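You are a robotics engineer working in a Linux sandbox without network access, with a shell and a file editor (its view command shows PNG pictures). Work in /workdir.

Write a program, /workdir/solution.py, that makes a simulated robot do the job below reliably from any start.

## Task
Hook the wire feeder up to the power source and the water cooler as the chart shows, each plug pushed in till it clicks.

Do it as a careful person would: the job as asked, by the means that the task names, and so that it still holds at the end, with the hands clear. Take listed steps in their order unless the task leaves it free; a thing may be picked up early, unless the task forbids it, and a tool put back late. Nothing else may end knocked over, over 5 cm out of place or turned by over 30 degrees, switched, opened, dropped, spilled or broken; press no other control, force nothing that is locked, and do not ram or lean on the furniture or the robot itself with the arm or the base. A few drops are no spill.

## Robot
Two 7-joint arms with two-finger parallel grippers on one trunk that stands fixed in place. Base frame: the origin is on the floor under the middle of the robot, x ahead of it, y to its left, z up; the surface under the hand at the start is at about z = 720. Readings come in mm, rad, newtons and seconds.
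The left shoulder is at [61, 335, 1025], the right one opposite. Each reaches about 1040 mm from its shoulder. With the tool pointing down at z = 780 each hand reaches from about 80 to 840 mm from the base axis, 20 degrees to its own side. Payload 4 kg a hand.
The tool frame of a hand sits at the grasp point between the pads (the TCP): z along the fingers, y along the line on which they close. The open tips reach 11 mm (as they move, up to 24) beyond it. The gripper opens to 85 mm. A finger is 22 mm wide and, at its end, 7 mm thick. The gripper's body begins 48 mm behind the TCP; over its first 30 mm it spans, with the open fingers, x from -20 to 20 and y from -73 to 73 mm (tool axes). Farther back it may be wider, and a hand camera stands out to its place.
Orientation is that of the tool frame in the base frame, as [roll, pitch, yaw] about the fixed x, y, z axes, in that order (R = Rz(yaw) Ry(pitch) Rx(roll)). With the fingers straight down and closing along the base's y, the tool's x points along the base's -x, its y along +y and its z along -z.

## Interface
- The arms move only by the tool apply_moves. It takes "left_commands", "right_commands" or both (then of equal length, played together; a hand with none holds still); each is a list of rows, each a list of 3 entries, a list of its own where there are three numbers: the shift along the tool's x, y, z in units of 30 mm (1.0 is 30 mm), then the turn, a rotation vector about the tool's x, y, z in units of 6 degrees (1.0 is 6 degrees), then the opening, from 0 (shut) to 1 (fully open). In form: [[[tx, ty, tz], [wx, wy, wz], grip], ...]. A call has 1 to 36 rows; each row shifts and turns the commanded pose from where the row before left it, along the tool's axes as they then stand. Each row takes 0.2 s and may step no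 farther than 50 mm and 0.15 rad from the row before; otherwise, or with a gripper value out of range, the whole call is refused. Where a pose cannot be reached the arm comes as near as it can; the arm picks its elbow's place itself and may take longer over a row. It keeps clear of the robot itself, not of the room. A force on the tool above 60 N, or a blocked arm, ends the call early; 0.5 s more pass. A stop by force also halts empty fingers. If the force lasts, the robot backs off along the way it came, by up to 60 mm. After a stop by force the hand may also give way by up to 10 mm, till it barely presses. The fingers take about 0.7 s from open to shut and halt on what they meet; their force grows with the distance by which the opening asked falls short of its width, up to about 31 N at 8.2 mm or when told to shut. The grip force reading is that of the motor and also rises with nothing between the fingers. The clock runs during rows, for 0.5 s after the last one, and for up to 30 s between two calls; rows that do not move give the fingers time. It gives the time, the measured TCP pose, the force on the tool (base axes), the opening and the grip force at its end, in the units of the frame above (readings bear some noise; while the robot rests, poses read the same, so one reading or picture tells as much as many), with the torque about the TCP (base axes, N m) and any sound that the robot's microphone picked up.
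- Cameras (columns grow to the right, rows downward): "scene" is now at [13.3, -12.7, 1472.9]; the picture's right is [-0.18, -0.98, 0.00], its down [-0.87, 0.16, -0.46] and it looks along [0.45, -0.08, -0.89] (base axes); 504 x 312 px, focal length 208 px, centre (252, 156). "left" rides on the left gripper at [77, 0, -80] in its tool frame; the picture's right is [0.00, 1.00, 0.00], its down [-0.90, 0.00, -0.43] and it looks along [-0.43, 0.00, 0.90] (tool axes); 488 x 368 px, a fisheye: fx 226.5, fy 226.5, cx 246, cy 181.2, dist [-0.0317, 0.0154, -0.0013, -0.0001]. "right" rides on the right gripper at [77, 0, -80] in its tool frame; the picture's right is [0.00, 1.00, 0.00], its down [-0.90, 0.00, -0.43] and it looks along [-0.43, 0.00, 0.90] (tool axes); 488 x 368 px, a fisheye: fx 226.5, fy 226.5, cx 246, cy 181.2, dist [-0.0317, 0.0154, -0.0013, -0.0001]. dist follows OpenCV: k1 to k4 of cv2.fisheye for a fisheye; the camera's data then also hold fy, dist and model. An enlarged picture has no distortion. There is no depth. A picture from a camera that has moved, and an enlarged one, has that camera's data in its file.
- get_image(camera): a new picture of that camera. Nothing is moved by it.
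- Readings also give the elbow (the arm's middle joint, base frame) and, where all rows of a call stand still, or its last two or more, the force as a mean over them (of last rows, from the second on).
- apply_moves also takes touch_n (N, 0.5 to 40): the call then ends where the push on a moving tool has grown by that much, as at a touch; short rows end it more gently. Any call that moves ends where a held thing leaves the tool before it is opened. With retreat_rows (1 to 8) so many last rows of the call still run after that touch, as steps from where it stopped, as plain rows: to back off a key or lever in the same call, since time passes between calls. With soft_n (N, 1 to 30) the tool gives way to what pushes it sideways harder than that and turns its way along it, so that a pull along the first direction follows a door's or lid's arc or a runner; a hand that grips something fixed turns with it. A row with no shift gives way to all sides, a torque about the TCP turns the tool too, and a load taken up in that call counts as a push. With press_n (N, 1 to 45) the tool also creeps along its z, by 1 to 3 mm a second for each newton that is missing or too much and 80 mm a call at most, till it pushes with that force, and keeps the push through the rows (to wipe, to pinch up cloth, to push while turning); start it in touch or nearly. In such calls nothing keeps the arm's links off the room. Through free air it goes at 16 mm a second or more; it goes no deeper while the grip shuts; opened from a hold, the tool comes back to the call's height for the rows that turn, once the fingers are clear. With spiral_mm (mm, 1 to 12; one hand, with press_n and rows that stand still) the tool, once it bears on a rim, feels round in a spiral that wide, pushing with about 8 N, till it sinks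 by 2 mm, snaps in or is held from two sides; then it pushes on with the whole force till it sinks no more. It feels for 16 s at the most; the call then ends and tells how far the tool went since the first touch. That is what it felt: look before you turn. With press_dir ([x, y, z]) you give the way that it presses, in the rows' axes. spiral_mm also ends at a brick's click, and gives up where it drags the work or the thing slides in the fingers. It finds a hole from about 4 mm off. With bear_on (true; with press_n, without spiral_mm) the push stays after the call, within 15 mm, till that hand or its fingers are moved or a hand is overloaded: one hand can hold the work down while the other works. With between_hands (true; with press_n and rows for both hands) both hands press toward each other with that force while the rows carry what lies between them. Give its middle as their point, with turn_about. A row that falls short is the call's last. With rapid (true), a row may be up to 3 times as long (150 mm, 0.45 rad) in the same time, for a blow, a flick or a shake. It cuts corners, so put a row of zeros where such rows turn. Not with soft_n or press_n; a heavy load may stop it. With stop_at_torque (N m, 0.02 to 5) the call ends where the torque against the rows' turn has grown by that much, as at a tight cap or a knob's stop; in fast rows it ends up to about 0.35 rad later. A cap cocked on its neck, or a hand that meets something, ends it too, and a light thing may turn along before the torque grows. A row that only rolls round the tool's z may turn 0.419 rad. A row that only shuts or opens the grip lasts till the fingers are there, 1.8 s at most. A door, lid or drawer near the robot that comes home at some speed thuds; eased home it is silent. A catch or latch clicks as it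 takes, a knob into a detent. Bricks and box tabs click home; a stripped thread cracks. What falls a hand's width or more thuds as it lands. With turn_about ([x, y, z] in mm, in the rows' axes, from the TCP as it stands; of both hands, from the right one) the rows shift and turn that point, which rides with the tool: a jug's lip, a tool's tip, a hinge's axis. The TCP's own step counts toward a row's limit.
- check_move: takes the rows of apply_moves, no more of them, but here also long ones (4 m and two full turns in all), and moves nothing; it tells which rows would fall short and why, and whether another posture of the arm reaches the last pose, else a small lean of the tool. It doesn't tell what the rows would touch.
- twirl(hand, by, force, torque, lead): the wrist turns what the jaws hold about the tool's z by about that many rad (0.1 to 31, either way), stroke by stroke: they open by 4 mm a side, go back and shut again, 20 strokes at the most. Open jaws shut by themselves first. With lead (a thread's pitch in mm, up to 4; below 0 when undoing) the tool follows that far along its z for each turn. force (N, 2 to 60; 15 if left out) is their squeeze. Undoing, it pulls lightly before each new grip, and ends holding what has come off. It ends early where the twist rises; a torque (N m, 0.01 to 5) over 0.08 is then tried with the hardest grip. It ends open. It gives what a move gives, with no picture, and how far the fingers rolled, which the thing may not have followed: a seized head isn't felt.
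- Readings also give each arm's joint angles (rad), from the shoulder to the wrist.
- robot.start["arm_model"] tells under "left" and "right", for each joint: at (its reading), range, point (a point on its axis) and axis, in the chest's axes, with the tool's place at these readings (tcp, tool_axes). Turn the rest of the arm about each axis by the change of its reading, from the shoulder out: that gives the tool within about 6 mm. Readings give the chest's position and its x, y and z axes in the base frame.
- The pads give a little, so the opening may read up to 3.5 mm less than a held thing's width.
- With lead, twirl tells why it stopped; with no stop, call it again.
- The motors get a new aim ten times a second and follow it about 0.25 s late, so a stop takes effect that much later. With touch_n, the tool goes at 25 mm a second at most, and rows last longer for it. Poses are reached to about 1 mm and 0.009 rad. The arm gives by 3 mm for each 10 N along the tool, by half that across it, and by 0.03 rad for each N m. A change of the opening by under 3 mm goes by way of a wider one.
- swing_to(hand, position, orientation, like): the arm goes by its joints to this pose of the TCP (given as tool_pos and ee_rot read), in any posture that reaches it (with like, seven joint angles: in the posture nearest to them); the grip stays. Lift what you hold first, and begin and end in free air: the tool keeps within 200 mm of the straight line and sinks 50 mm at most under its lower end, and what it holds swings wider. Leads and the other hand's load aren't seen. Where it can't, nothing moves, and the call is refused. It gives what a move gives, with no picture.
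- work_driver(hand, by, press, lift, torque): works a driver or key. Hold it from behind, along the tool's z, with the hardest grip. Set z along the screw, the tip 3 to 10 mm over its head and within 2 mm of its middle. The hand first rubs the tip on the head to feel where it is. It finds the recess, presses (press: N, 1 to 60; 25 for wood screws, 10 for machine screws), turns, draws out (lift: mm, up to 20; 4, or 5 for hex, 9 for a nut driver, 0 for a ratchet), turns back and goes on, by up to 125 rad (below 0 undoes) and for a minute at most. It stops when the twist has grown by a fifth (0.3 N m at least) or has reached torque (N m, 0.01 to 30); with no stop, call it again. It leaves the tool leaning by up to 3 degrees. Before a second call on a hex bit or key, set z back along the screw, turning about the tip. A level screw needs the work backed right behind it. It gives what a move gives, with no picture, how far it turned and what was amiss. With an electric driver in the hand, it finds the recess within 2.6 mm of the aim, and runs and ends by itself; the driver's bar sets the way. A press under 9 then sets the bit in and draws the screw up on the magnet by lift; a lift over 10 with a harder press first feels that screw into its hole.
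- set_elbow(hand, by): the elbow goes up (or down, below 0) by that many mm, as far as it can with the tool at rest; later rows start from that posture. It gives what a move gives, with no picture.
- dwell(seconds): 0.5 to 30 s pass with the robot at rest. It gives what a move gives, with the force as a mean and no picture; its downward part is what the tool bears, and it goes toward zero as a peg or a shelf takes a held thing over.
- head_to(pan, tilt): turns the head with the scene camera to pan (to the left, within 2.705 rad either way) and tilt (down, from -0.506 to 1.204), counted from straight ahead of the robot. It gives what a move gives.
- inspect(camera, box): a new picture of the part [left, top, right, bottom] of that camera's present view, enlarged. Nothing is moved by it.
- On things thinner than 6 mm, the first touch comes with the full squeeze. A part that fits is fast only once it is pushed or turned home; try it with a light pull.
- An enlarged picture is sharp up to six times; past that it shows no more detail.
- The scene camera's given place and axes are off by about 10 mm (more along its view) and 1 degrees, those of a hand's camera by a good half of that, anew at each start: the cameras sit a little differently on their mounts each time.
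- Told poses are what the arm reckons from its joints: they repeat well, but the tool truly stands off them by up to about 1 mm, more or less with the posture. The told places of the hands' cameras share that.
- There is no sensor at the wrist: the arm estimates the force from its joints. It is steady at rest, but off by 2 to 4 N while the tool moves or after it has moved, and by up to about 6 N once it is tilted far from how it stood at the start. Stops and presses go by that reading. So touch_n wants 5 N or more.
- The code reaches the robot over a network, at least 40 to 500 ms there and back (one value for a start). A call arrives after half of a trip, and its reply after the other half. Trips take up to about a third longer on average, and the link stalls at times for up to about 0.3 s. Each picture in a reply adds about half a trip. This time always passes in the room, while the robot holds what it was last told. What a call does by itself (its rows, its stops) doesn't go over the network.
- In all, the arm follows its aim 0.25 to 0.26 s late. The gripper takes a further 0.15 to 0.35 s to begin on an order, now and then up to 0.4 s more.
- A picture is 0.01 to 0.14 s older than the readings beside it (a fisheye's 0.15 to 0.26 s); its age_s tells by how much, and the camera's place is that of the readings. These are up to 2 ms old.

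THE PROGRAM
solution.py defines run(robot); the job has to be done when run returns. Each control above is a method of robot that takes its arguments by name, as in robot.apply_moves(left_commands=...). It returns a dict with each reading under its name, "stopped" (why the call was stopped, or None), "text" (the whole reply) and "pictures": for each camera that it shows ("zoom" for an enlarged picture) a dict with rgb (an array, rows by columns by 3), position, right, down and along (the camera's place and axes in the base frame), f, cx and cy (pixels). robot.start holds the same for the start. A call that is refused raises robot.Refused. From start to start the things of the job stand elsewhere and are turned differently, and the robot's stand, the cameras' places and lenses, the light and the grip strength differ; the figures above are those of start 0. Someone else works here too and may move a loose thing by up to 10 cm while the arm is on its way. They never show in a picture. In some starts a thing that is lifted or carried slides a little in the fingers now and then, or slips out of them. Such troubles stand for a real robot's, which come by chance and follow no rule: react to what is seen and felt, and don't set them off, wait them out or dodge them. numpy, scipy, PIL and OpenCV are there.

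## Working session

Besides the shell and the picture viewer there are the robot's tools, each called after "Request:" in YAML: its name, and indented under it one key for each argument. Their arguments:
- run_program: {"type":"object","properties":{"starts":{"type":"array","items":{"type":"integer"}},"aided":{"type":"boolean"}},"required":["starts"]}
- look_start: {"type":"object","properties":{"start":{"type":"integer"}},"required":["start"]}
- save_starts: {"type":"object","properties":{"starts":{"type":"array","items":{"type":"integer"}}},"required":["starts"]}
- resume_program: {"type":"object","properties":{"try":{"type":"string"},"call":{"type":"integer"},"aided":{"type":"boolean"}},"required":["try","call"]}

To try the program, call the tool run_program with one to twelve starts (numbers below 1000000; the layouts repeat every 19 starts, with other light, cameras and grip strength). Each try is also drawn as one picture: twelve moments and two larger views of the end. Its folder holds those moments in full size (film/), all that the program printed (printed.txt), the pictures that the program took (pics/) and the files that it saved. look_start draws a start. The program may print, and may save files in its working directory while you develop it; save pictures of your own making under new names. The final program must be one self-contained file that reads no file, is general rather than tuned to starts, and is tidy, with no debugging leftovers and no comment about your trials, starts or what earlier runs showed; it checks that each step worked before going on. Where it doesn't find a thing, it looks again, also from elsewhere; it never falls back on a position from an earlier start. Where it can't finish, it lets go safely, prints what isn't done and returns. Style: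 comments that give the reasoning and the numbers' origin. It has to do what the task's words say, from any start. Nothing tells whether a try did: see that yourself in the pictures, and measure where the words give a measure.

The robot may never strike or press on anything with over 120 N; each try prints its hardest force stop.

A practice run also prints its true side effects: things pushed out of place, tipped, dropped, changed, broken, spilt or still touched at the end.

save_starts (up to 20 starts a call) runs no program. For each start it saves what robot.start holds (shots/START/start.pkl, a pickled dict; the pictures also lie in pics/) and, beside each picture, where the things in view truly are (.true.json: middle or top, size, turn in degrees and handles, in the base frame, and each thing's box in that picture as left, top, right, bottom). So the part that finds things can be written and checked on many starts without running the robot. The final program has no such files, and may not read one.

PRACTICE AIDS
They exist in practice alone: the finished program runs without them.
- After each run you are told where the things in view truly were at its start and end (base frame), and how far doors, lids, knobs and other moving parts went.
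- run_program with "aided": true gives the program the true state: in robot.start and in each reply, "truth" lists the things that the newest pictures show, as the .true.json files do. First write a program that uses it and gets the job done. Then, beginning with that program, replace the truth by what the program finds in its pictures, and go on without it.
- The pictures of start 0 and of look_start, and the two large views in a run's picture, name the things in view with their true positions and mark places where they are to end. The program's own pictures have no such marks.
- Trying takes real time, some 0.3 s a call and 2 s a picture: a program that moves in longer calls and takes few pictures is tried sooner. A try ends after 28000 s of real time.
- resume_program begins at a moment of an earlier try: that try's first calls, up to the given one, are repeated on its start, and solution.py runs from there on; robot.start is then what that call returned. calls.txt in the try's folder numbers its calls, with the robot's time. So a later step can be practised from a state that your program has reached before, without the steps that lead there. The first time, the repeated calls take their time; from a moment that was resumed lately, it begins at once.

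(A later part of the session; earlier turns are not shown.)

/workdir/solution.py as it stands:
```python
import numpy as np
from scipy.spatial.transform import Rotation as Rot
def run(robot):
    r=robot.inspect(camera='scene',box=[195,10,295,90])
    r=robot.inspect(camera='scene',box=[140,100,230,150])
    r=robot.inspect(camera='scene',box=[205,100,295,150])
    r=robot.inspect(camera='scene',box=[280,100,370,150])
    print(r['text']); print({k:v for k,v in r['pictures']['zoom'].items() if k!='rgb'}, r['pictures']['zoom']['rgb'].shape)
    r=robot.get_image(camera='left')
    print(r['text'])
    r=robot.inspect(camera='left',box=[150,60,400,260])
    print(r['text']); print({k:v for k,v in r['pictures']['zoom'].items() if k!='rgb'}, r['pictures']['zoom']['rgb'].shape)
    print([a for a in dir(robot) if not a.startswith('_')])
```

View /workdir/v/a.png

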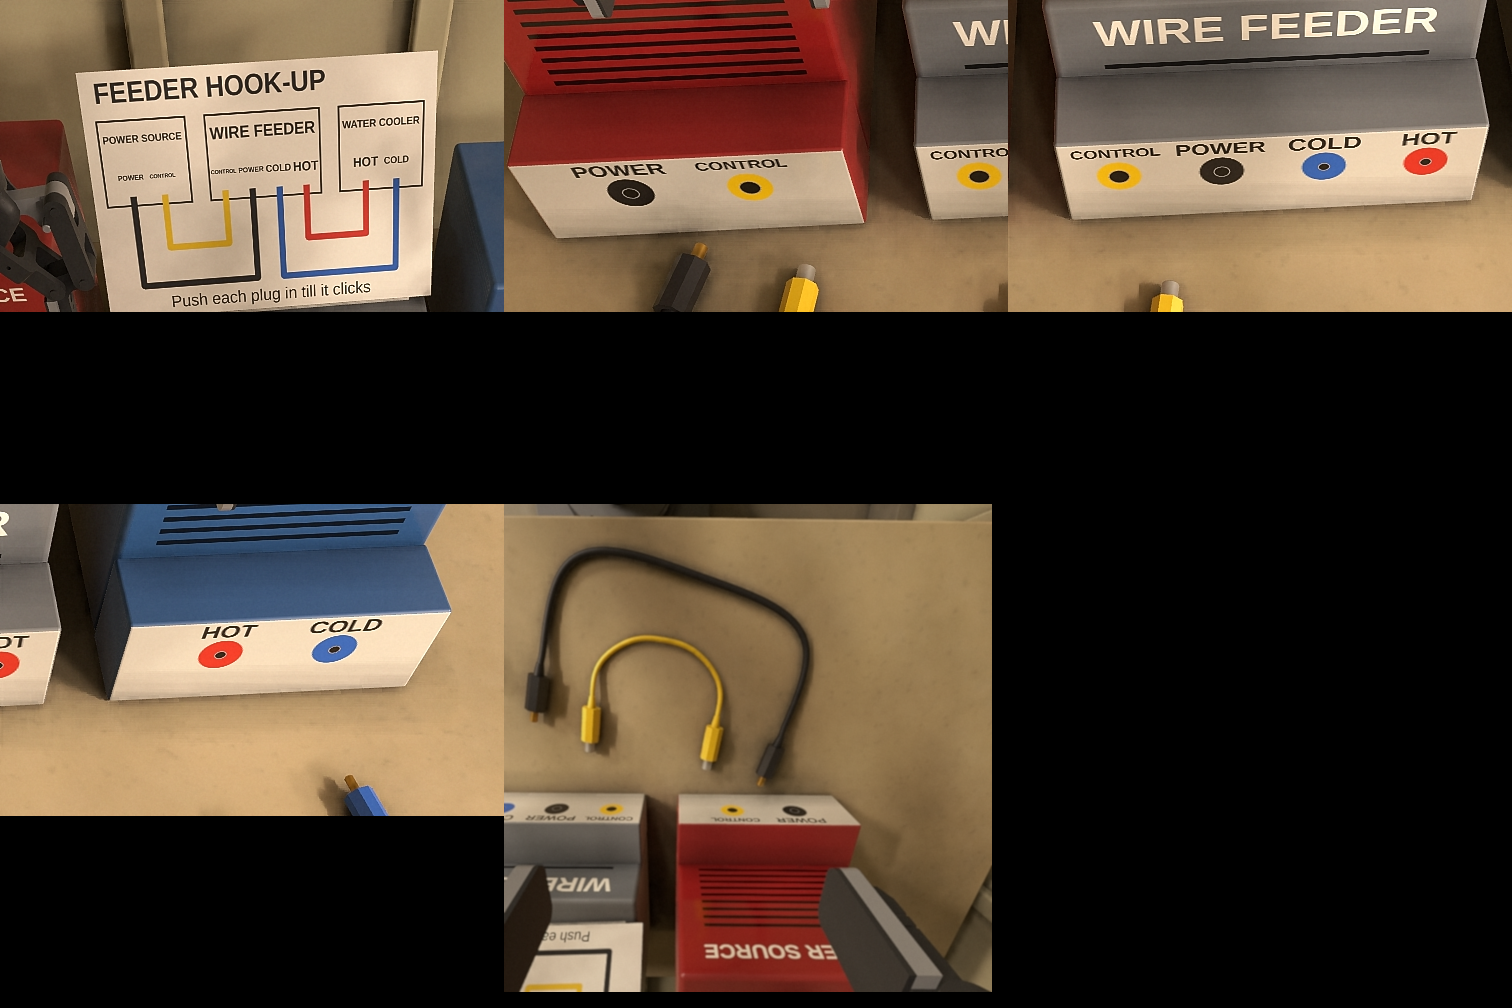

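```bash
cd /workdir; mkdir -p dev; cat > dev/base.py <<'E'
import numpy as np, cv2, time, pickle
from scipy.spatial.transform import Rotation as Rot
DOWN=np.array([[-1.,0,0],[0,1,0],[0,0,-1]])
def Rz(a): return Rot.from_euler('z',a).as_matrix()
def Ry(a): return Rot.from_euler('y',a).as_matrix()
class A:
    def __init__(s,robot):
        s.r=robot; s.last=dict(robot.start); s.grip={'left':1.,'right':1.}
    def pose(s,h):
        return np.array(s.last[h+'_tool_pos'],float), Rot.from_euler('xyz',s.last[h+'_ee_rot']).as_matrix()
    def rows(s,p,R,p1,R1,g,step=30,astep=0.12):
        w=Rot.from_matrix(R.T@R1).as_rotvec()
        n=int(max(1,np.ceil(np.linalg.norm(p1-p)/step),np.ceil(np.linalg.norm(w)/astep)))
        out=[]
        for i in range(n):
            Ri=R@Rot.from_rotvec(w*i/n).as_matrix()
            out.append([(Ri.T@(p1-p)/n/30).tolist(),(w/n/np.radians(6)).tolist(),g])
        return out
    def do(s,h,rows,**k):
        t=time.time()
        r=s.r.apply_moves(**{h+'_commands':rows},**k); s.last.update(r)
        print('  ',h,r.get('time'),r[h+'_tool_pos'],r[h+'_ee_rot'],'F',r[h+'_force'],'w',r[h+'_gripper_width'],r[h+'_finger_force'],'stop',r['stopped'],list(r.get('pictures',{})))
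        return r
    def go(s,h,p1,R1=None,g=None,step=30,**k):
        p,R=s.pose(h)
        if R1 is None: R1=R
        if g is not None: s.grip[h]=g
        return s.do(h,s.rows(p,R,np.array(p1,float),R1,s.grip[h],step),**k)
    def setgrip(s,h,g):
        s.grip[h]=g
        return s.do(h,[[[0,0,0],[0,0,0],g]])
E
cat dev/base.py > solution.py; cat >> solution.py <<'E'
def run(robot):
    a=A(robot)
    h='left'
    r=a.go(h,[470,188,900],DOWN); print(r['text']); print(r.keys())
    r=a.go(h,[489,188,790],DOWN)
    robot.inspect(camera=h,box=[170,130,330,290])
    r=a.go(h,[500,120,800],DOWN)
    robot.inspect(camera=h,box=[130,130,370,310])
    r=a.go(h,[500,0,800],DOWN)
    robot.inspect(camera=h,box=[130,130,370,310])
    r=a.go(h,[470,0,860],Ry(-0.5)@DOWN)
    robot.inspect(camera=h,box=[130,30,370,210])
    r=a.go(h,[470,150,860],Ry(-0.5)@DOWN)
    robot.inspect(camera=h,box=[130,30,370,210])
    r=a.go(h,[470,150,860],Ry(-0.5)@DOWN,g=0.5)
    print(r['text'])
    print(r.get('truth'))
E
```

```text
(no output)
```

Request:
run_program:
  starts: [16]
  aided: true

```text
start 16: the program ran to its end; ended at 17 s after 12 calls; force stops 0; side effects: none; picture: runs/003_start16/film.png
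truly, at the start (base frame, mm): black power lead middle [346.0, 155.0, 725.0]; black power lead plug middle [512.0, 266.0, 731.0], turned -106.0 degrees; black power lead plug middle [429.0, -27.0, 731.0], turned -106.0 degrees; yellow control lead middle [396.0, 123.0, 724.0]; yellow control lead plug middle [489.0, 188.0, 730.0], turned -98.0 degrees; yellow control lead plug middle [466.0, 34.0, 730.0], turned -98.0 degrees; blue hose middle [292.0, -274.0, 724.0]; blue hose plug middle [451.0, -395.0, 729.0], turned -78.0 degrees; blue hose plug middle [386.0, -97.0, 729.0], turned -78.0 degrees; red hose middle [335.0, -232.0, 725.0]; red hose plug middle [417.0, -309.0, 729.0], turned -90.0 degrees; red hose plug middle [416.0, -154.0, 729.0], turned -90.0 degrees; hook-up chart middle [730.0, -40.0, 960.0], turned -87.0 degrees
truly, at the end (base frame, mm): black power lead middle [346.0, 155.0, 725.0]; black power lead plug middle [512.0, 266.0, 731.0], turned -106.0 degrees; black power lead plug middle [429.0, -27.0, 731.0], turned -106.0 degrees; yellow control lead middle [396.0, 123.0, 724.0]; yellow control lead plug middle [489.0, 188.0, 730.0], turned -98.0 degrees; yellow control lead plug middle [466.0, 34.0, 730.0], turned -98.0 degrees; blue hose middle [292.0, -274.0, 724.0]; blue hose plug middle [451.0, -395.0, 729.0], turned -78.0 degrees; blue hose plug middle [386.0, -97.0, 729.0], turned -78.0 degrees; red hose middle [335.0, -232.0, 725.0]; red hose plug middle [417.0, -309.0, 729.0], turned -90.0 degrees; red hose plug middle [416.0, -154.0, 729.0], turned -90.0 degrees; hook-up chart middle [730.0, -40.0, 960.0], turned -87.0 degrees
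141]
right_force: [0.4, 0.5, -0.3]
right_ft_torque: [-0.04, 0.14, 0.03]
right_gripper_width: 85.1
right_finger_force: 0.0
right_joint angles: [-0.63, 0.576, -1.269, 1.567, 0.555, 1.41, 2.457]
right_elbow: [235.1, -470.0, 1380.9]
left joints allow a turn about the tool's z of: [1.745, -6.283]
chest position: [-0.2, 0.1, 1024.8]
chest axes: [[1.0, 0.0, 0.0], [0.0, 1.0, 0.0], [0.0, 0.0, 1.0]]
head pan, tilt: [-0.063, 1.038]
[{'name': 'black power lead', 'centre': [346.0, 155.0, 725.0], 'corners': [[294.0, 30.0, 724.0], [396.0, -18.0, 731.0], [480.0, 276.0, 731.0], [367.0, 289.0, 724.0]], 'top_z': 731.0}, {'name': 'black power lead plug', 'centre': [512.0, 266.0, 731.0], 'size': [22.0, 22.0, 71.0], 'yaw': -106.0, 'tilt': 90, 'foot_top_z': [720.0, 742.0]}, {'name': 'black power lead plug', 'centre': [429.0, -27.0, 731.0], 'size': [22.0, 22.0, 71.0], 'yaw': -106.0, 'tilt': 90, 'foot_top_z': [720.0, 742.0]}, {'name': 'yellow control lead', 'centre': [396.0, 123.0, 724.0], 'corners': [[382.0, 64.0, 723.0], [433.0, 39.0, 730.0], [456.0, 193.0, 730.0], [399.0, 184.0, 723.0]], 'top_z': 730.0}, {'name': 'yellow control lead plug', 'centre': [489.0, 188.0, 730.0], 'size': [20.0, 20.0, 71.0], 'yaw': -98.0, 'tilt': 90, 'foot_top_z': [720.0, 740.0]}, {'name': 'yellow control lead plug', 'centre': [466.0, 34.0, 730.0], 'size': [20.0, 20.0, 71.0], 'yaw': -98.0, 'tilt': 90, 'foot_top_z': [720.0, 740.0]}, {'name': 'blue hose', 'centre': [292.0, -274.0, 724.0], 'corners': [[247.0, -147.0, 723.0], [304.0, -408.0, 724.0], [419.0, -402.0, 729.0], [353.0, -104.0, 729.0]], 'top_z': 729.0}, {'name': 'blue hose plug', 'centre': [451.0, -395.0, 729.0], 'size': [18.0, 18.0, 71.0], 'yaw': -78.0, 'tilt': 90, 'foot_top_z': [720.0, 738.0]}, {'name': 'blue hose plug', 'centre': [386.0, -97.0, 729.0], 'size':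 [18.0, 18.0, 71.0], 'yaw': -78.0, 'tilt': 90, 'foot_top_z': [720.0, 738.0]}, {'name': 'red hose', 'centre': [335.0, -232.0, 725.0], 'corners': [[329.0, -171.0, 724.0], [330.0, -293.0, 724.0], [384.0, -309.0, 729.0], [383.0, -154.0, 729.0]], 'top_z': 729.0}, {'name': 'red hose plug', 'centre': [417.0, -309.0, 729.0], 'size': [18.0, 18.0, 71.0], 'yaw': -90.0, 'tilt': 90, 'foot_top_z': [720.0, 738.0]}, {'name': 'red hose plug', 'centre': [416.0, -154.0, 729.0], 'size': [18.0, 18.0, 71.0], 'yaw': -90.0, 'tilt': 90, 'foot_top_z': [720.0, 738.0]}, {'name': 'hook-up chart', 'centre': [730.0, -40.0, 960.0], 'size': [300.0, 143.0, 179.0], 'yaw': -87.0, 'tilt': 0, 'foot_top_z': [870.0, 1049.0]}]
```

```bash
cd /workdir; cut -c1-220 runs/003_start16/printed.txt | head -50; ls runs/003_start16/pics; cat > dev/mont.py <<'E'
import cv2,glob,numpy as np,sys
def mont(fs,out,cols=3,W=None,H=None,label=True):
    ims=[cv2.imread(f) if isinstance(f,str) else f for f in fs]
    W=W or max(i.shape[1] for i in ims); H=H or max(i.shape[0] for i in ims)
    o=[]
    for f,i in zip(fs,ims):
        s=min(W/i.shape[1],H/i.shape[0])
        if s<1 or (label==2): i=cv2.resize(i,None,fx=s,fy=s,interpolation=cv2.INTER_AREA if s<1 else cv2.INTER_CUBIC)
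        t=np.zeros((H,W,3),np.uint8);t[:i.shape[0],:i.shape[1]]=i[:H,:W]
        if label and isinstance(f,str): cv2.putText(t,f.split('/')[-1],(3,12),0,0.4,(0,255,0),1)
        o.append(t)
    while len(o)%cols:o.append(np.zeros((H,W,3),np.uint8))
    cv2.imwrite(out,np.vstack([np.hstack(o[k:k+cols]) for k in range(0,len(o),cols)]))
if __name__=='__main__':
    mont(sys.argv[3:],sys.argv[1],int(sys.argv[2]))
E
python3 dev/mont.py v/a.png 3 runs/003_start16/pics/*zoom.png runs/003_start16/pics/002_left.png
```

```text
   left 2.1 [470.1, 188.7, 899.9] [-3.141, -0.002, -3.14] F [1.9, -1.0, -0.8] w 85.1 0.0 stop None []
time: 2.1
left_tool_pos: [470.1, 188.7, 899.9]
left_ee_rot: [-3.141, -0.002, -3.14]
left_force: [1.9, -1.0, -0.8]
left_ft_torque: [0.26, 0.36, 0.06]
left_gripper_width: 85.1
left_finger_force: 0.0
left_joint angles: [0.068, 0.492, -0.375, 1.763, 0.216, 0.929, 2.608]
left_elbow: [256.1, 323.2, 1397.1]
right_tool_pos: [472.6, -268.7, 1024.9]
right_ee_rot: [3.141, 0.0, 3.141]
right_force: [-0.5, 0.0, 0.2]
right_ft_torque: [-0.04, -0.07, 0.02]
right_gripper_width: 85.1
right_finger_force: 0.0
right_joint angles: [-0.63, 0.576, -1.269, 1.567, 0.555, 1.41, 2.457]
right_elbow: [235.1, -470.0, 1380.9]
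left joints allow a turn about the tool's z of: [1.222, -6.283]
chest position: [-0.2, 0.1, 1024.8]
chest axes: [[1.0, 0.0, 0.0], [0.0, 1.0, 0.0], [0.0, 0.0, 1.0]]
head pan, tilt: [-0.063, 1.038]
dict_keys(['stopped', 'text', 'time', 'left_tool_pos', 'left_ee_rot', 'left_force', 'left_ft_torque', 'left_gripper_width', 'left_finger_force', 'left_joint angles', 'left_elbow', 'right_tool_pos', 'right_ee_rot', 'right
   left 3.8 [489.4, 187.8, 790.1] [-3.141, -0.002, 3.141] F [0.1, -2.3, -0.5] w 85.1 0.1 stop None []
   left 5.8 [499.4, 118.9, 799.3] [3.138, 0.0, -3.14] F [1.5, -1.6, -0.2] w 85.1 0.1 stop None []
   left 8.7 [499.8, 1.8, 800.5] [-3.141, 0.0, 3.142] F [1.5, -2.3, -0.4] w 85.1 0.1 stop None []
   left 11.9 [469.5, -0.2, 859.6] [-3.14, 0.504, 3.142] F [1.0, -1.2, 0.4] w 85.1 0.0 stop None []
   left 14.5 [470.6, 149.3, 859.8] [-3.138, 0.504, 3.142] F [1.8, -1.0, -0.2] w 85.1 0.1 stop None []
   left 16.6 [469.9, 149.9, 860.0] [3.133, 0.496, 3.136] F [1.5, -2.9, -0.8] w 42.3 0.2 stop None []
time: 16.6
left_tool_pos: [469.9, 149.9, 860.0]
left_ee_rot: [3.133, 0.496, 3.136]
left_force: [1.5, -2.9, -0.8]
left_ft_torque: [0.3, 0.07, 0.38]
left_gripper_width: 42.3
left_finger_force: 0.2
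left_joint angles: [0.913, 0.431, 0.403, 2.241, 0.913, 0.131, 1.681]
left_elbow: [173.9, 192.9, 1406.1]
right_tool_pos: [472.6, -268.7, 1025.0]
right_ee_rot: [3.141, 0.0, 3.141]
right_force: [0.4, 0.5, -0.3]
right_ft_torque: [-0.04, 0.14, 0.03]
right_gripper_width: 85.1
right_finger_force: 0.0
right_joint angles: [-0.63, 0.576, -1.269, 1.567, 0.555, 1.41, 2.457]
right_elbow: [235.1, -470.0, 1380.9]
left joints allow a turn about the tool's z of: [1.745, -6.283]
chest position: [-0.2, 0.1, 1024.8]
chest axes: [[1.0, 0.0, 0.0], [0.0, 1.0, 0.0], [0.0, 0.0, 1.0]]
head pan, tilt: [-0.063, 1.038]
000_left.json
000_left.png
000_right.json
000_right.png
000_scene.json
000_scene.png
003_zoom.json
003_zoom.png
006_zoom.json
006_zoom.png
008_zoom.json
008_zoom.png
011_zoom.json
011_zoom.png
013_zoom.json
013_zoom.png[ WARN:0@0.060] global loadsave.cpp:275 findDecoder imread_('runs/003_start16/pics/002_left.png'): can't open/read file: check file path/integrity
Traceback (most recent call last):
  File "/workdir/dev/mont.py", line 15, in <module>
    mont(sys.argv[3:],sys.argv[1],int(sys.argv[2]))
    ~~~~^^^^^^^^^^^^^^^^^^^^^^^^^^^^^^^^^^^^^^^^^^^
  File "/workdir/dev/mont.py", line 4, in mont
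    W=W or max(i.shape[1] for i in ims); H=H or max(i.shape[0] for i in ims)
           ~~~^^^^^^^^^^^^^^^^^^^^^^^^^
  File "/workdir/dev/mont.py", line 4, in <genexpr>
    W=W or max(i.shape[1] for i in ims); H=H or max(i.shape[0] for i in ims)
               ^^^^^^^
AttributeError: 'NoneType' object has no attribute 'shape'
```

View /workdir/v/a.png

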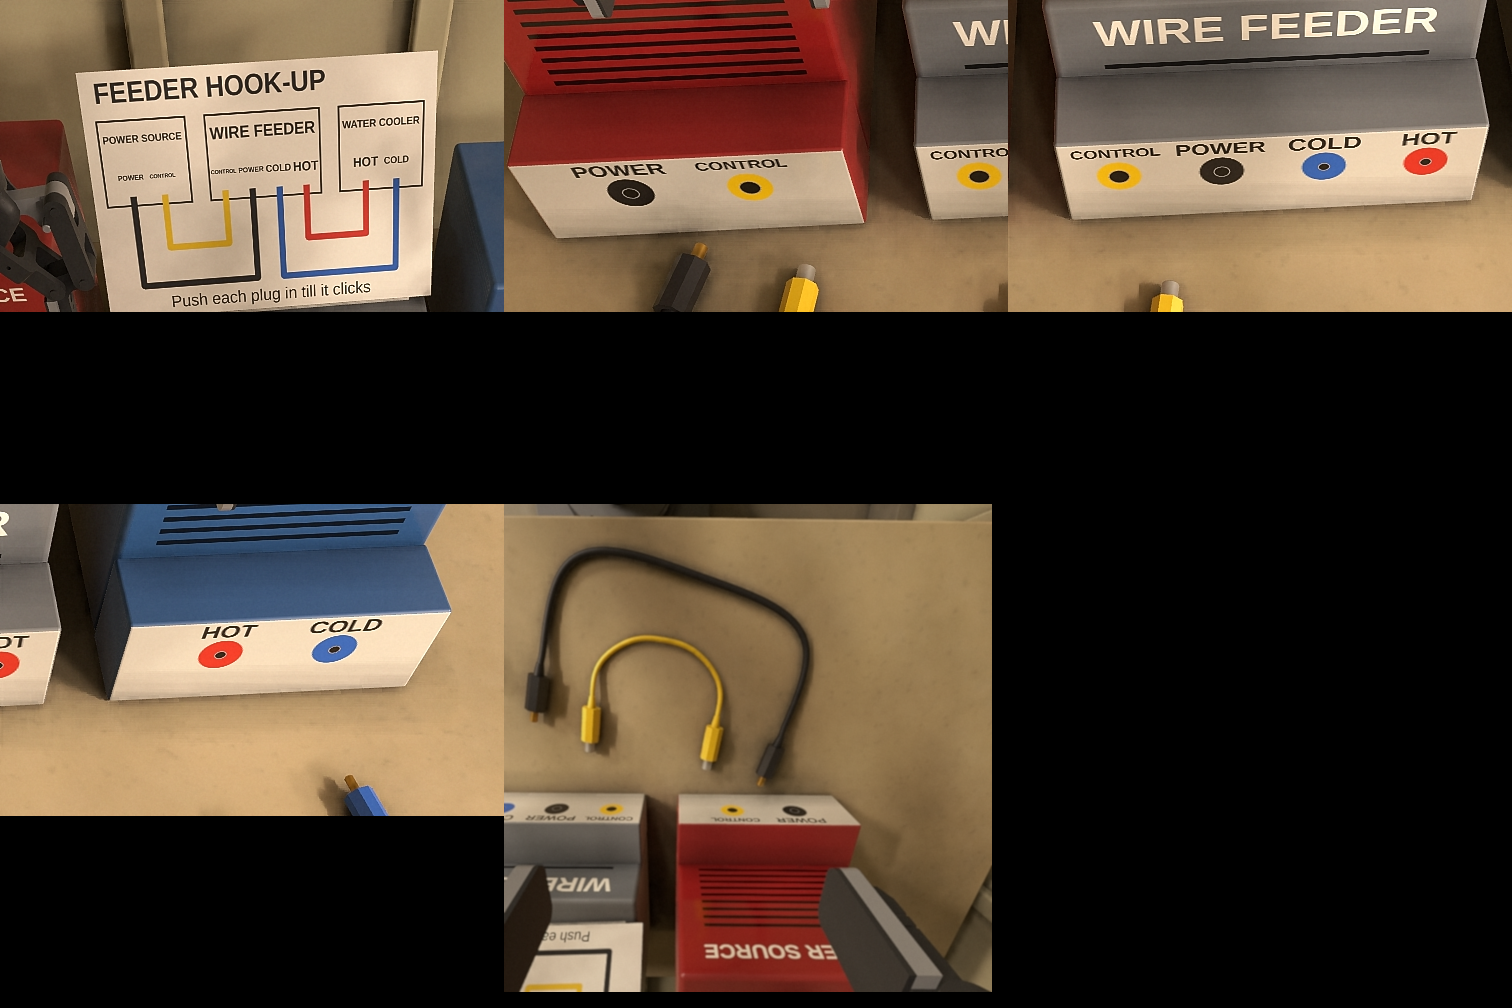

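```bash
cd /workdir; python3 dev/mont.py v/a.png 3 runs/003_start16/pics/*zoom.png; cat runs/003_start16/pics/*zoom.json
```

```text
{"position": [410.5, 187.2, 870.0], "right": [0.0013, 1.0, 0.001], "down": [0.9023, -0.0016, 0.431], "along": [0.431, 0.0004, -0.9023], "f": 599.5, "cx": 230.4, "cy": 149.9, "age_s": 0.216}{"position": [421.3, 119.0, 879.6], "right": [0.0009, 1.0, 0.0006], "down": [0.9024, -0.0011, 0.4309], "along": [0.4309, 0.0002, -0.9024], "f": 355.6, "cx": 233.4, "cy": 158.0, "age_s": 0.211}{"position": [421.9, 1.4, 880.9], "right": [0.0011, 1.0, 0.0008], "down": [0.9021, -0.0013, 0.4315], "along": [0.4315, 0.0002, -0.9021], "f": 355.6, "cx": 233.4, "cy": 158.0, "age_s": 0.23}{"position": [362.4, -0.1, 893.1], "right": [0.0029, 1.0, -0.0012], "down": [0.5822, -0.0007, 0.813], "along": [0.813, -0.003, -0.5822], "f": 333.8, "cx": 233.2, "cy": 375.0, "age_s": 0.238}{"position": [363.7, 149.4, 893.3], "right": [0.0024, 1.0, -0.0016], "down": [0.5824, -0.0001, 0.8129], "along": [0.8129, -0.0029, -0.5824], "f": 333.8, "cx": 233.2, "cy": 375.0, "age_s": 0.218}
```

View /workdir/v/a.png

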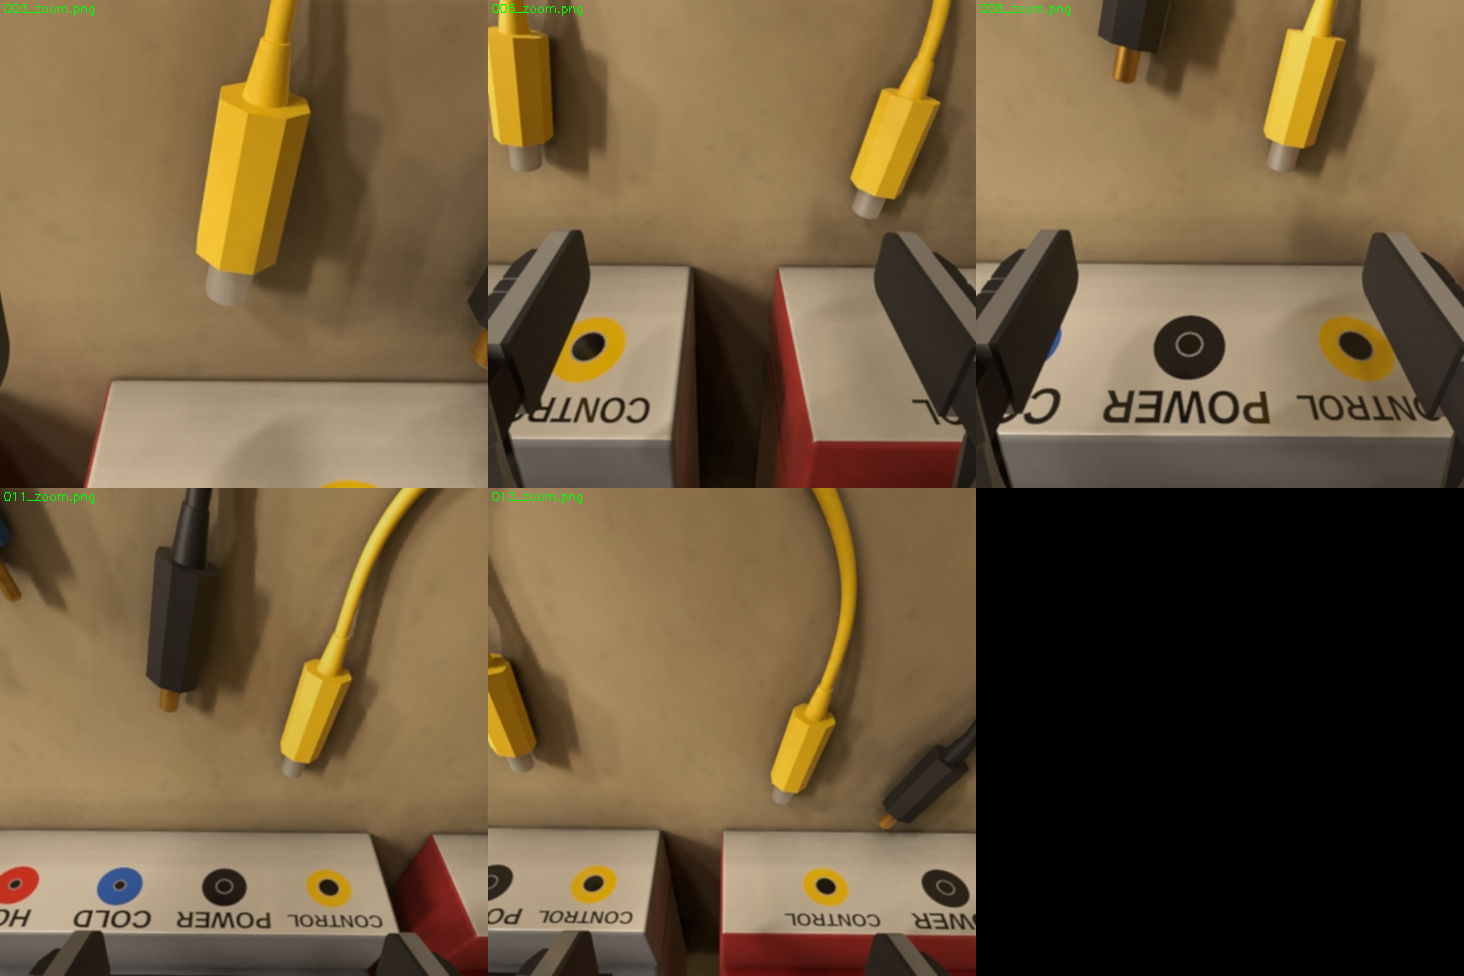

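```bash
cd /workdir; cat > dev/geo.py <<'E'
import json,numpy as np,cv2
def load(p):
    c=json.load(open(p+'.json')); c={k:(np.array(v) if isinstance(v,list) else v) for k,v in c.items()}
    c['rgb']=cv2.imread(p+'.png')[:,:,::-1].copy(); return c
def ray(c,u,v):
    x=(u-c['cx'])/c['f'];y=(v-c['cy'])/c.get('fy',c['f'])
    if c.get('model')=='fisheye':
        x,y=cv2.fisheye.undistortPoints(np.array([[[x,y]]],float),np.eye(3),np.array(c['dist']))[0,0]
    d=c['right']*x+c['down']*y+c['along']; return d/np.linalg.norm(d)
def tri(obs):
    A=np.zeros((3,3));b=np.zeros(3)
    for c,u,v in obs:
        d=ray(c,u,v);M=np.eye(3)-np.outer(d,d);A+=M;b+=M@c['position']
    p=np.linalg.solve(A,b)
    return p.round(1),[round(float(np.linalg.norm(np.cross(p-c['position'],ray(c,u,v)))),1) for c,u,v in obs]
def onp(c,u,v,ax,val):
    d=ray(c,u,v);return (c['position']+d*(val-c['position'][ax])/d[ax]).round(1)
E
python3 -c "
import sys;sys.path.insert(0,'dev')
from geo import *
P='runs/003_start16/pics/'
c3,c6,c8,c11,c13=[load(P+n+'_zoom') for n in ['003','006','008','011','013']]
print('black',tri([(c8,213.5,345),(c11,224,398.5),(c13,3,394)]))
print('yel',tri([(c8,380,346),(c11,328,399.5),(c13,105.5,396),(c6,101,347)]))
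for n,u,v in [('cold',120,397.5),('hot',15,396)]: print(n,onp(c11,u,v,0,574))
for n,u,v in [('ctl',338,398),('pow',458,400)]: print(n,onp(c13,u,v,0,574))
print('feeder corner top',tri([(c6,183,440),(c11,395,446),(c13,158,444)]))
print('feeder corner bot',tri([(c6,205,267),(c11,370,347),(c13,172,342)]))
print('ring',[onp(c8,u,v,0,574) for u,v in [(178,348),(249,346),(213,316),(213,380),(199,345),(227,345)]])
print('yel ring',[onp(c8,u,v,0,574) for u,v in [(343,342),(418,352),(363,344),(398,348)]])
print('plug',[onp(c3,u,v,2,740) for u,v in [(246,113),(279,119),(221,271),(249,274)]])
print('pin',[onp(c3,u,v,2,730) for u,v in [(206,290),(246,297),(265,41),(291,44),(243,99),(288,104)]])
print('pin',[onp(c3,u,v,2,736) for u,v in [(224,305)]])
"

```

```text
black (array([557.6,  -7.4, 774.3]), [4.3, 1.1, 3.3])
yel (array([556.9,  63.1, 776.6]), [3.4, 2.0, 3.6, 2.1])
cold [574.  -85.2 762.1]
hot [ 574.  -164.   760.7]
ctl [574.  226.  763.5]
pow [574.  313.7 765.2]
feeder corner top (array([561.2, 101.5, 807.7]), [3.1, 1.3, 1.9])
feeder corner bot (array([557.3, 103. , 727.3]), [2.9, 0.5, 3.0])
ring [array([574. , -24.6, 769. ]), array([574. ,   8.7, 768.1]), array([574. ,  -9.2, 751.1]), array([574. ,  -7.5, 784.1]), array([574. , -14.9, 767.5]), array([574. ,  -1.7, 767.5])]
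yel ring [array([574. ,  53.5, 766. ]), array([574. ,  86.7, 771.2]), array([574. ,  62.7, 767.1]), array([574. ,  78.3, 769.2])]
plug [array([463.1, 190.9, 740. ]), array([464.6, 198.7, 740. ]), array([508.3, 184.7, 740. ]), array([509.3, 192.2, 740. ])]
pin [array([522.6, 180.1, 730. ]), array([525.2, 191.8, 730. ]), array([448.6, 195.5, 730. ]), array([449.4, 201.8, 730. ]), array([463.3, 190.4, 730. ]), array([464.7, 201.7, 730. ])]
pin [array([523.1, 185.4, 736. ])]
```

```bash
cd /workdir; cat dev/base.py > solution.py; cat >> solution.py <<'E'
def run(robot):
    a=A(robot)
    h='left'
    log=[]
    def shot(box=None):
        r=robot.get_image(camera=h) if box is None else robot.inspect(camera=h,box=box)
        p=list(r['pictures'].values())[0]
        log.append((a.pose(h),p,r.get('truth')))
    a.go(h,[440,150,900],DOWN); shot()
    for p,yaw,t in [([470,200,830],0,0),([470,60,830],0,0),([470,-40,830],0,0),([470,140,830],0.7,0),([470,140,830],-0.7,0),([470,140,800],0,0.35),([470,140,830],0,-0.3),([420,140,790],0,0),([510,140,870],0,0)]:
        a.go(h,p,Rz(yaw)@Ry(-t)@DOWN); shot()
    a.go(h,[420,140,830],DOWN)
    for g in [1,0.6,0.3,0]:
        a.setgrip(h,g); shot([126,150,366,368])
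    pickle.dump(log,open('log.pkl','wb'))
E
```

```text
(no output)
```

Request:
run_program:
  starts: [16]

```text
start 16: the program ran to its end; ended at 36 s after 29 calls; force stops 0; side effects: none; picture: runs/004_start16/film.png
truly, at the start (base frame, mm): black power lead middle [346.0, 155.0, 725.0]; black power lead plug middle [512.0, 266.0, 731.0], turned -106.0 degrees; black power lead plug middle [429.0, -27.0, 731.0], turned -106.0 degrees; yellow control lead middle [396.0, 123.0, 724.0]; yellow control lead plug middle [489.0, 188.0, 730.0], turned -98.0 degrees; yellow control lead plug middle [466.0, 34.0, 730.0], turned -98.0 degrees; blue hose middle [292.0, -274.0, 724.0]; blue hose plug middle [451.0, -395.0, 729.0], turned -78.0 degrees; blue hose plug middle [386.0, -97.0, 729.0], turned -78.0 degrees; red hose middle [335.0, -232.0, 725.0]; red hose plug middle [417.0, -309.0, 729.0], turned -90.0 degrees; red hose plug middle [416.0, -154.0, 729.0], turned -90.0 degrees; hook-up chart middle [730.0, -40.0, 960.0], turned -87.0 degrees
truly, at the end (base frame, mm): black power lead middle [346.0, 155.0, 725.0]; black power lead plug middle [512.0, 266.0, 731.0], turned -106.0 degrees; black power lead plug middle [429.0, -27.0, 731.0], turned -106.0 degrees; yellow control lead middle [396.0, 123.0, 724.0]; yellow control lead plug middle [489.0, 188.0, 730.0], turned -98.0 degrees; yellow control lead plug middle [466.0, 34.0, 730.0], turned -98.0 degrees; blue hose middle [292.0, -274.0, 724.0]; blue hose plug middle [451.0, -395.0, 729.0], turned -78.0 degrees; blue hose plug middle [386.0, -97.0, 729.0], turned -78.0 degrees; red hose middle [335.0, -232.0, 725.0]; red hose plug middle [417.0, -309.0, 729.0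], turned -90.0 degrees; red hose plug middle [416.0, -154.0, 729.0], turned -90.0 degrees; hook-up chart middle [730.0, -40.0, 960.0], turned -87.0 degrees
   left 2.0 [439.6, 150.1, 900.3] [-3.141, 0.0, 3.141] F [1.8, -1.0, 0.2] w 85.1 0.0 stop None []
   left 4.2 [470.4, 200.8, 829.8] [-3.141, -0.002, 3.141] F [1.0, -2.0, 2.5] w 85.1 0.1 stop None []
   left 6.6 [470.3, 59.5, 829.2] [3.138, 0.0, -3.14] F [2.1, -0.8, -0.6] w 85.1 0.1 stop None []
   left 8.8 [470.1, -40.8, 830.7] [3.138, 0.0, 3.141] F [2.0, -2.4, -0.4] w 85.1 0.1 stop None []
   left 11.6 [469.8, 140.8, 828.6] [-3.133, 0.0, -2.439] F [1.8, -0.9, 0.0] w 85.1 0.0 stop None []
   left 15.4 [470.1, 139.2, 830.3] [-3.138, -0.002, 2.44] F [2.2, -1.3, 0.1] w 85.1 0.0 stop None []
   left 18.2 [470.1, 140.0, 800.0] [-3.142, 0.349, 3.142] F [1.7, -1.9, -0.3] w 85.1 0.0 stop None []
   left 20.9 [469.2, 139.7, 830.2] [3.14, -0.299, 3.138] F [0.7, -2.2, -0.1] w 85.1 0.1 stop None []
   left 22.9 [420.7, 140.9, 790.3] [3.14, 0.0, -3.136] F [1.8, -1.9, -0.2] w 85.1 0.1 stop None []
   left 25.1 [509.7, 139.4, 869.8] [-3.141, 0.0, 3.136] F [1.8, -2.1, -2.2] w 85.1 0.0 stop None []
   left 27.3 [419.2, 139.8, 829.8] [3.14, 0.003, -3.138] F [1.1, -1.4, -0.3] w 85.1 0.1 stop None []
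   left 28.4 [419.7, 140.0, 829.9] [3.14, 0.002, -3.138] F [1.0, -0.9, -0.3] w 85.1 0.2 stop None []
   left 30.4 [419.7, 140.0, 829.9] [3.14, 0.002, -3.138] F [1.4, -0.3, -0.3] w 51.3 0.0 stop None []
   left 32.6 [419.7, 140.0, 829.9] [3.14, 0.002, -3.138] F [1.2, -0.9, -0.1] w 25.3 0.0 stop None []
   left 34.8 [419.7, 140.0, 829.9] [3.14, 0.002, -3.138] F [1.3, -0.9, -0.1] w 0.0 20.9 stop None []
```

```bash
cd /workdir; ls runs/004_start16; python3 dev/mont.py v/a.png 4 $(ls runs/004_start16/pics/*.png | grep -v 000_ | sed -n '1,2p;4,9p;11,14p')
```

```text
calls.txt
film
film.png
log.pkl
pics
printed.txt
solution.py
```

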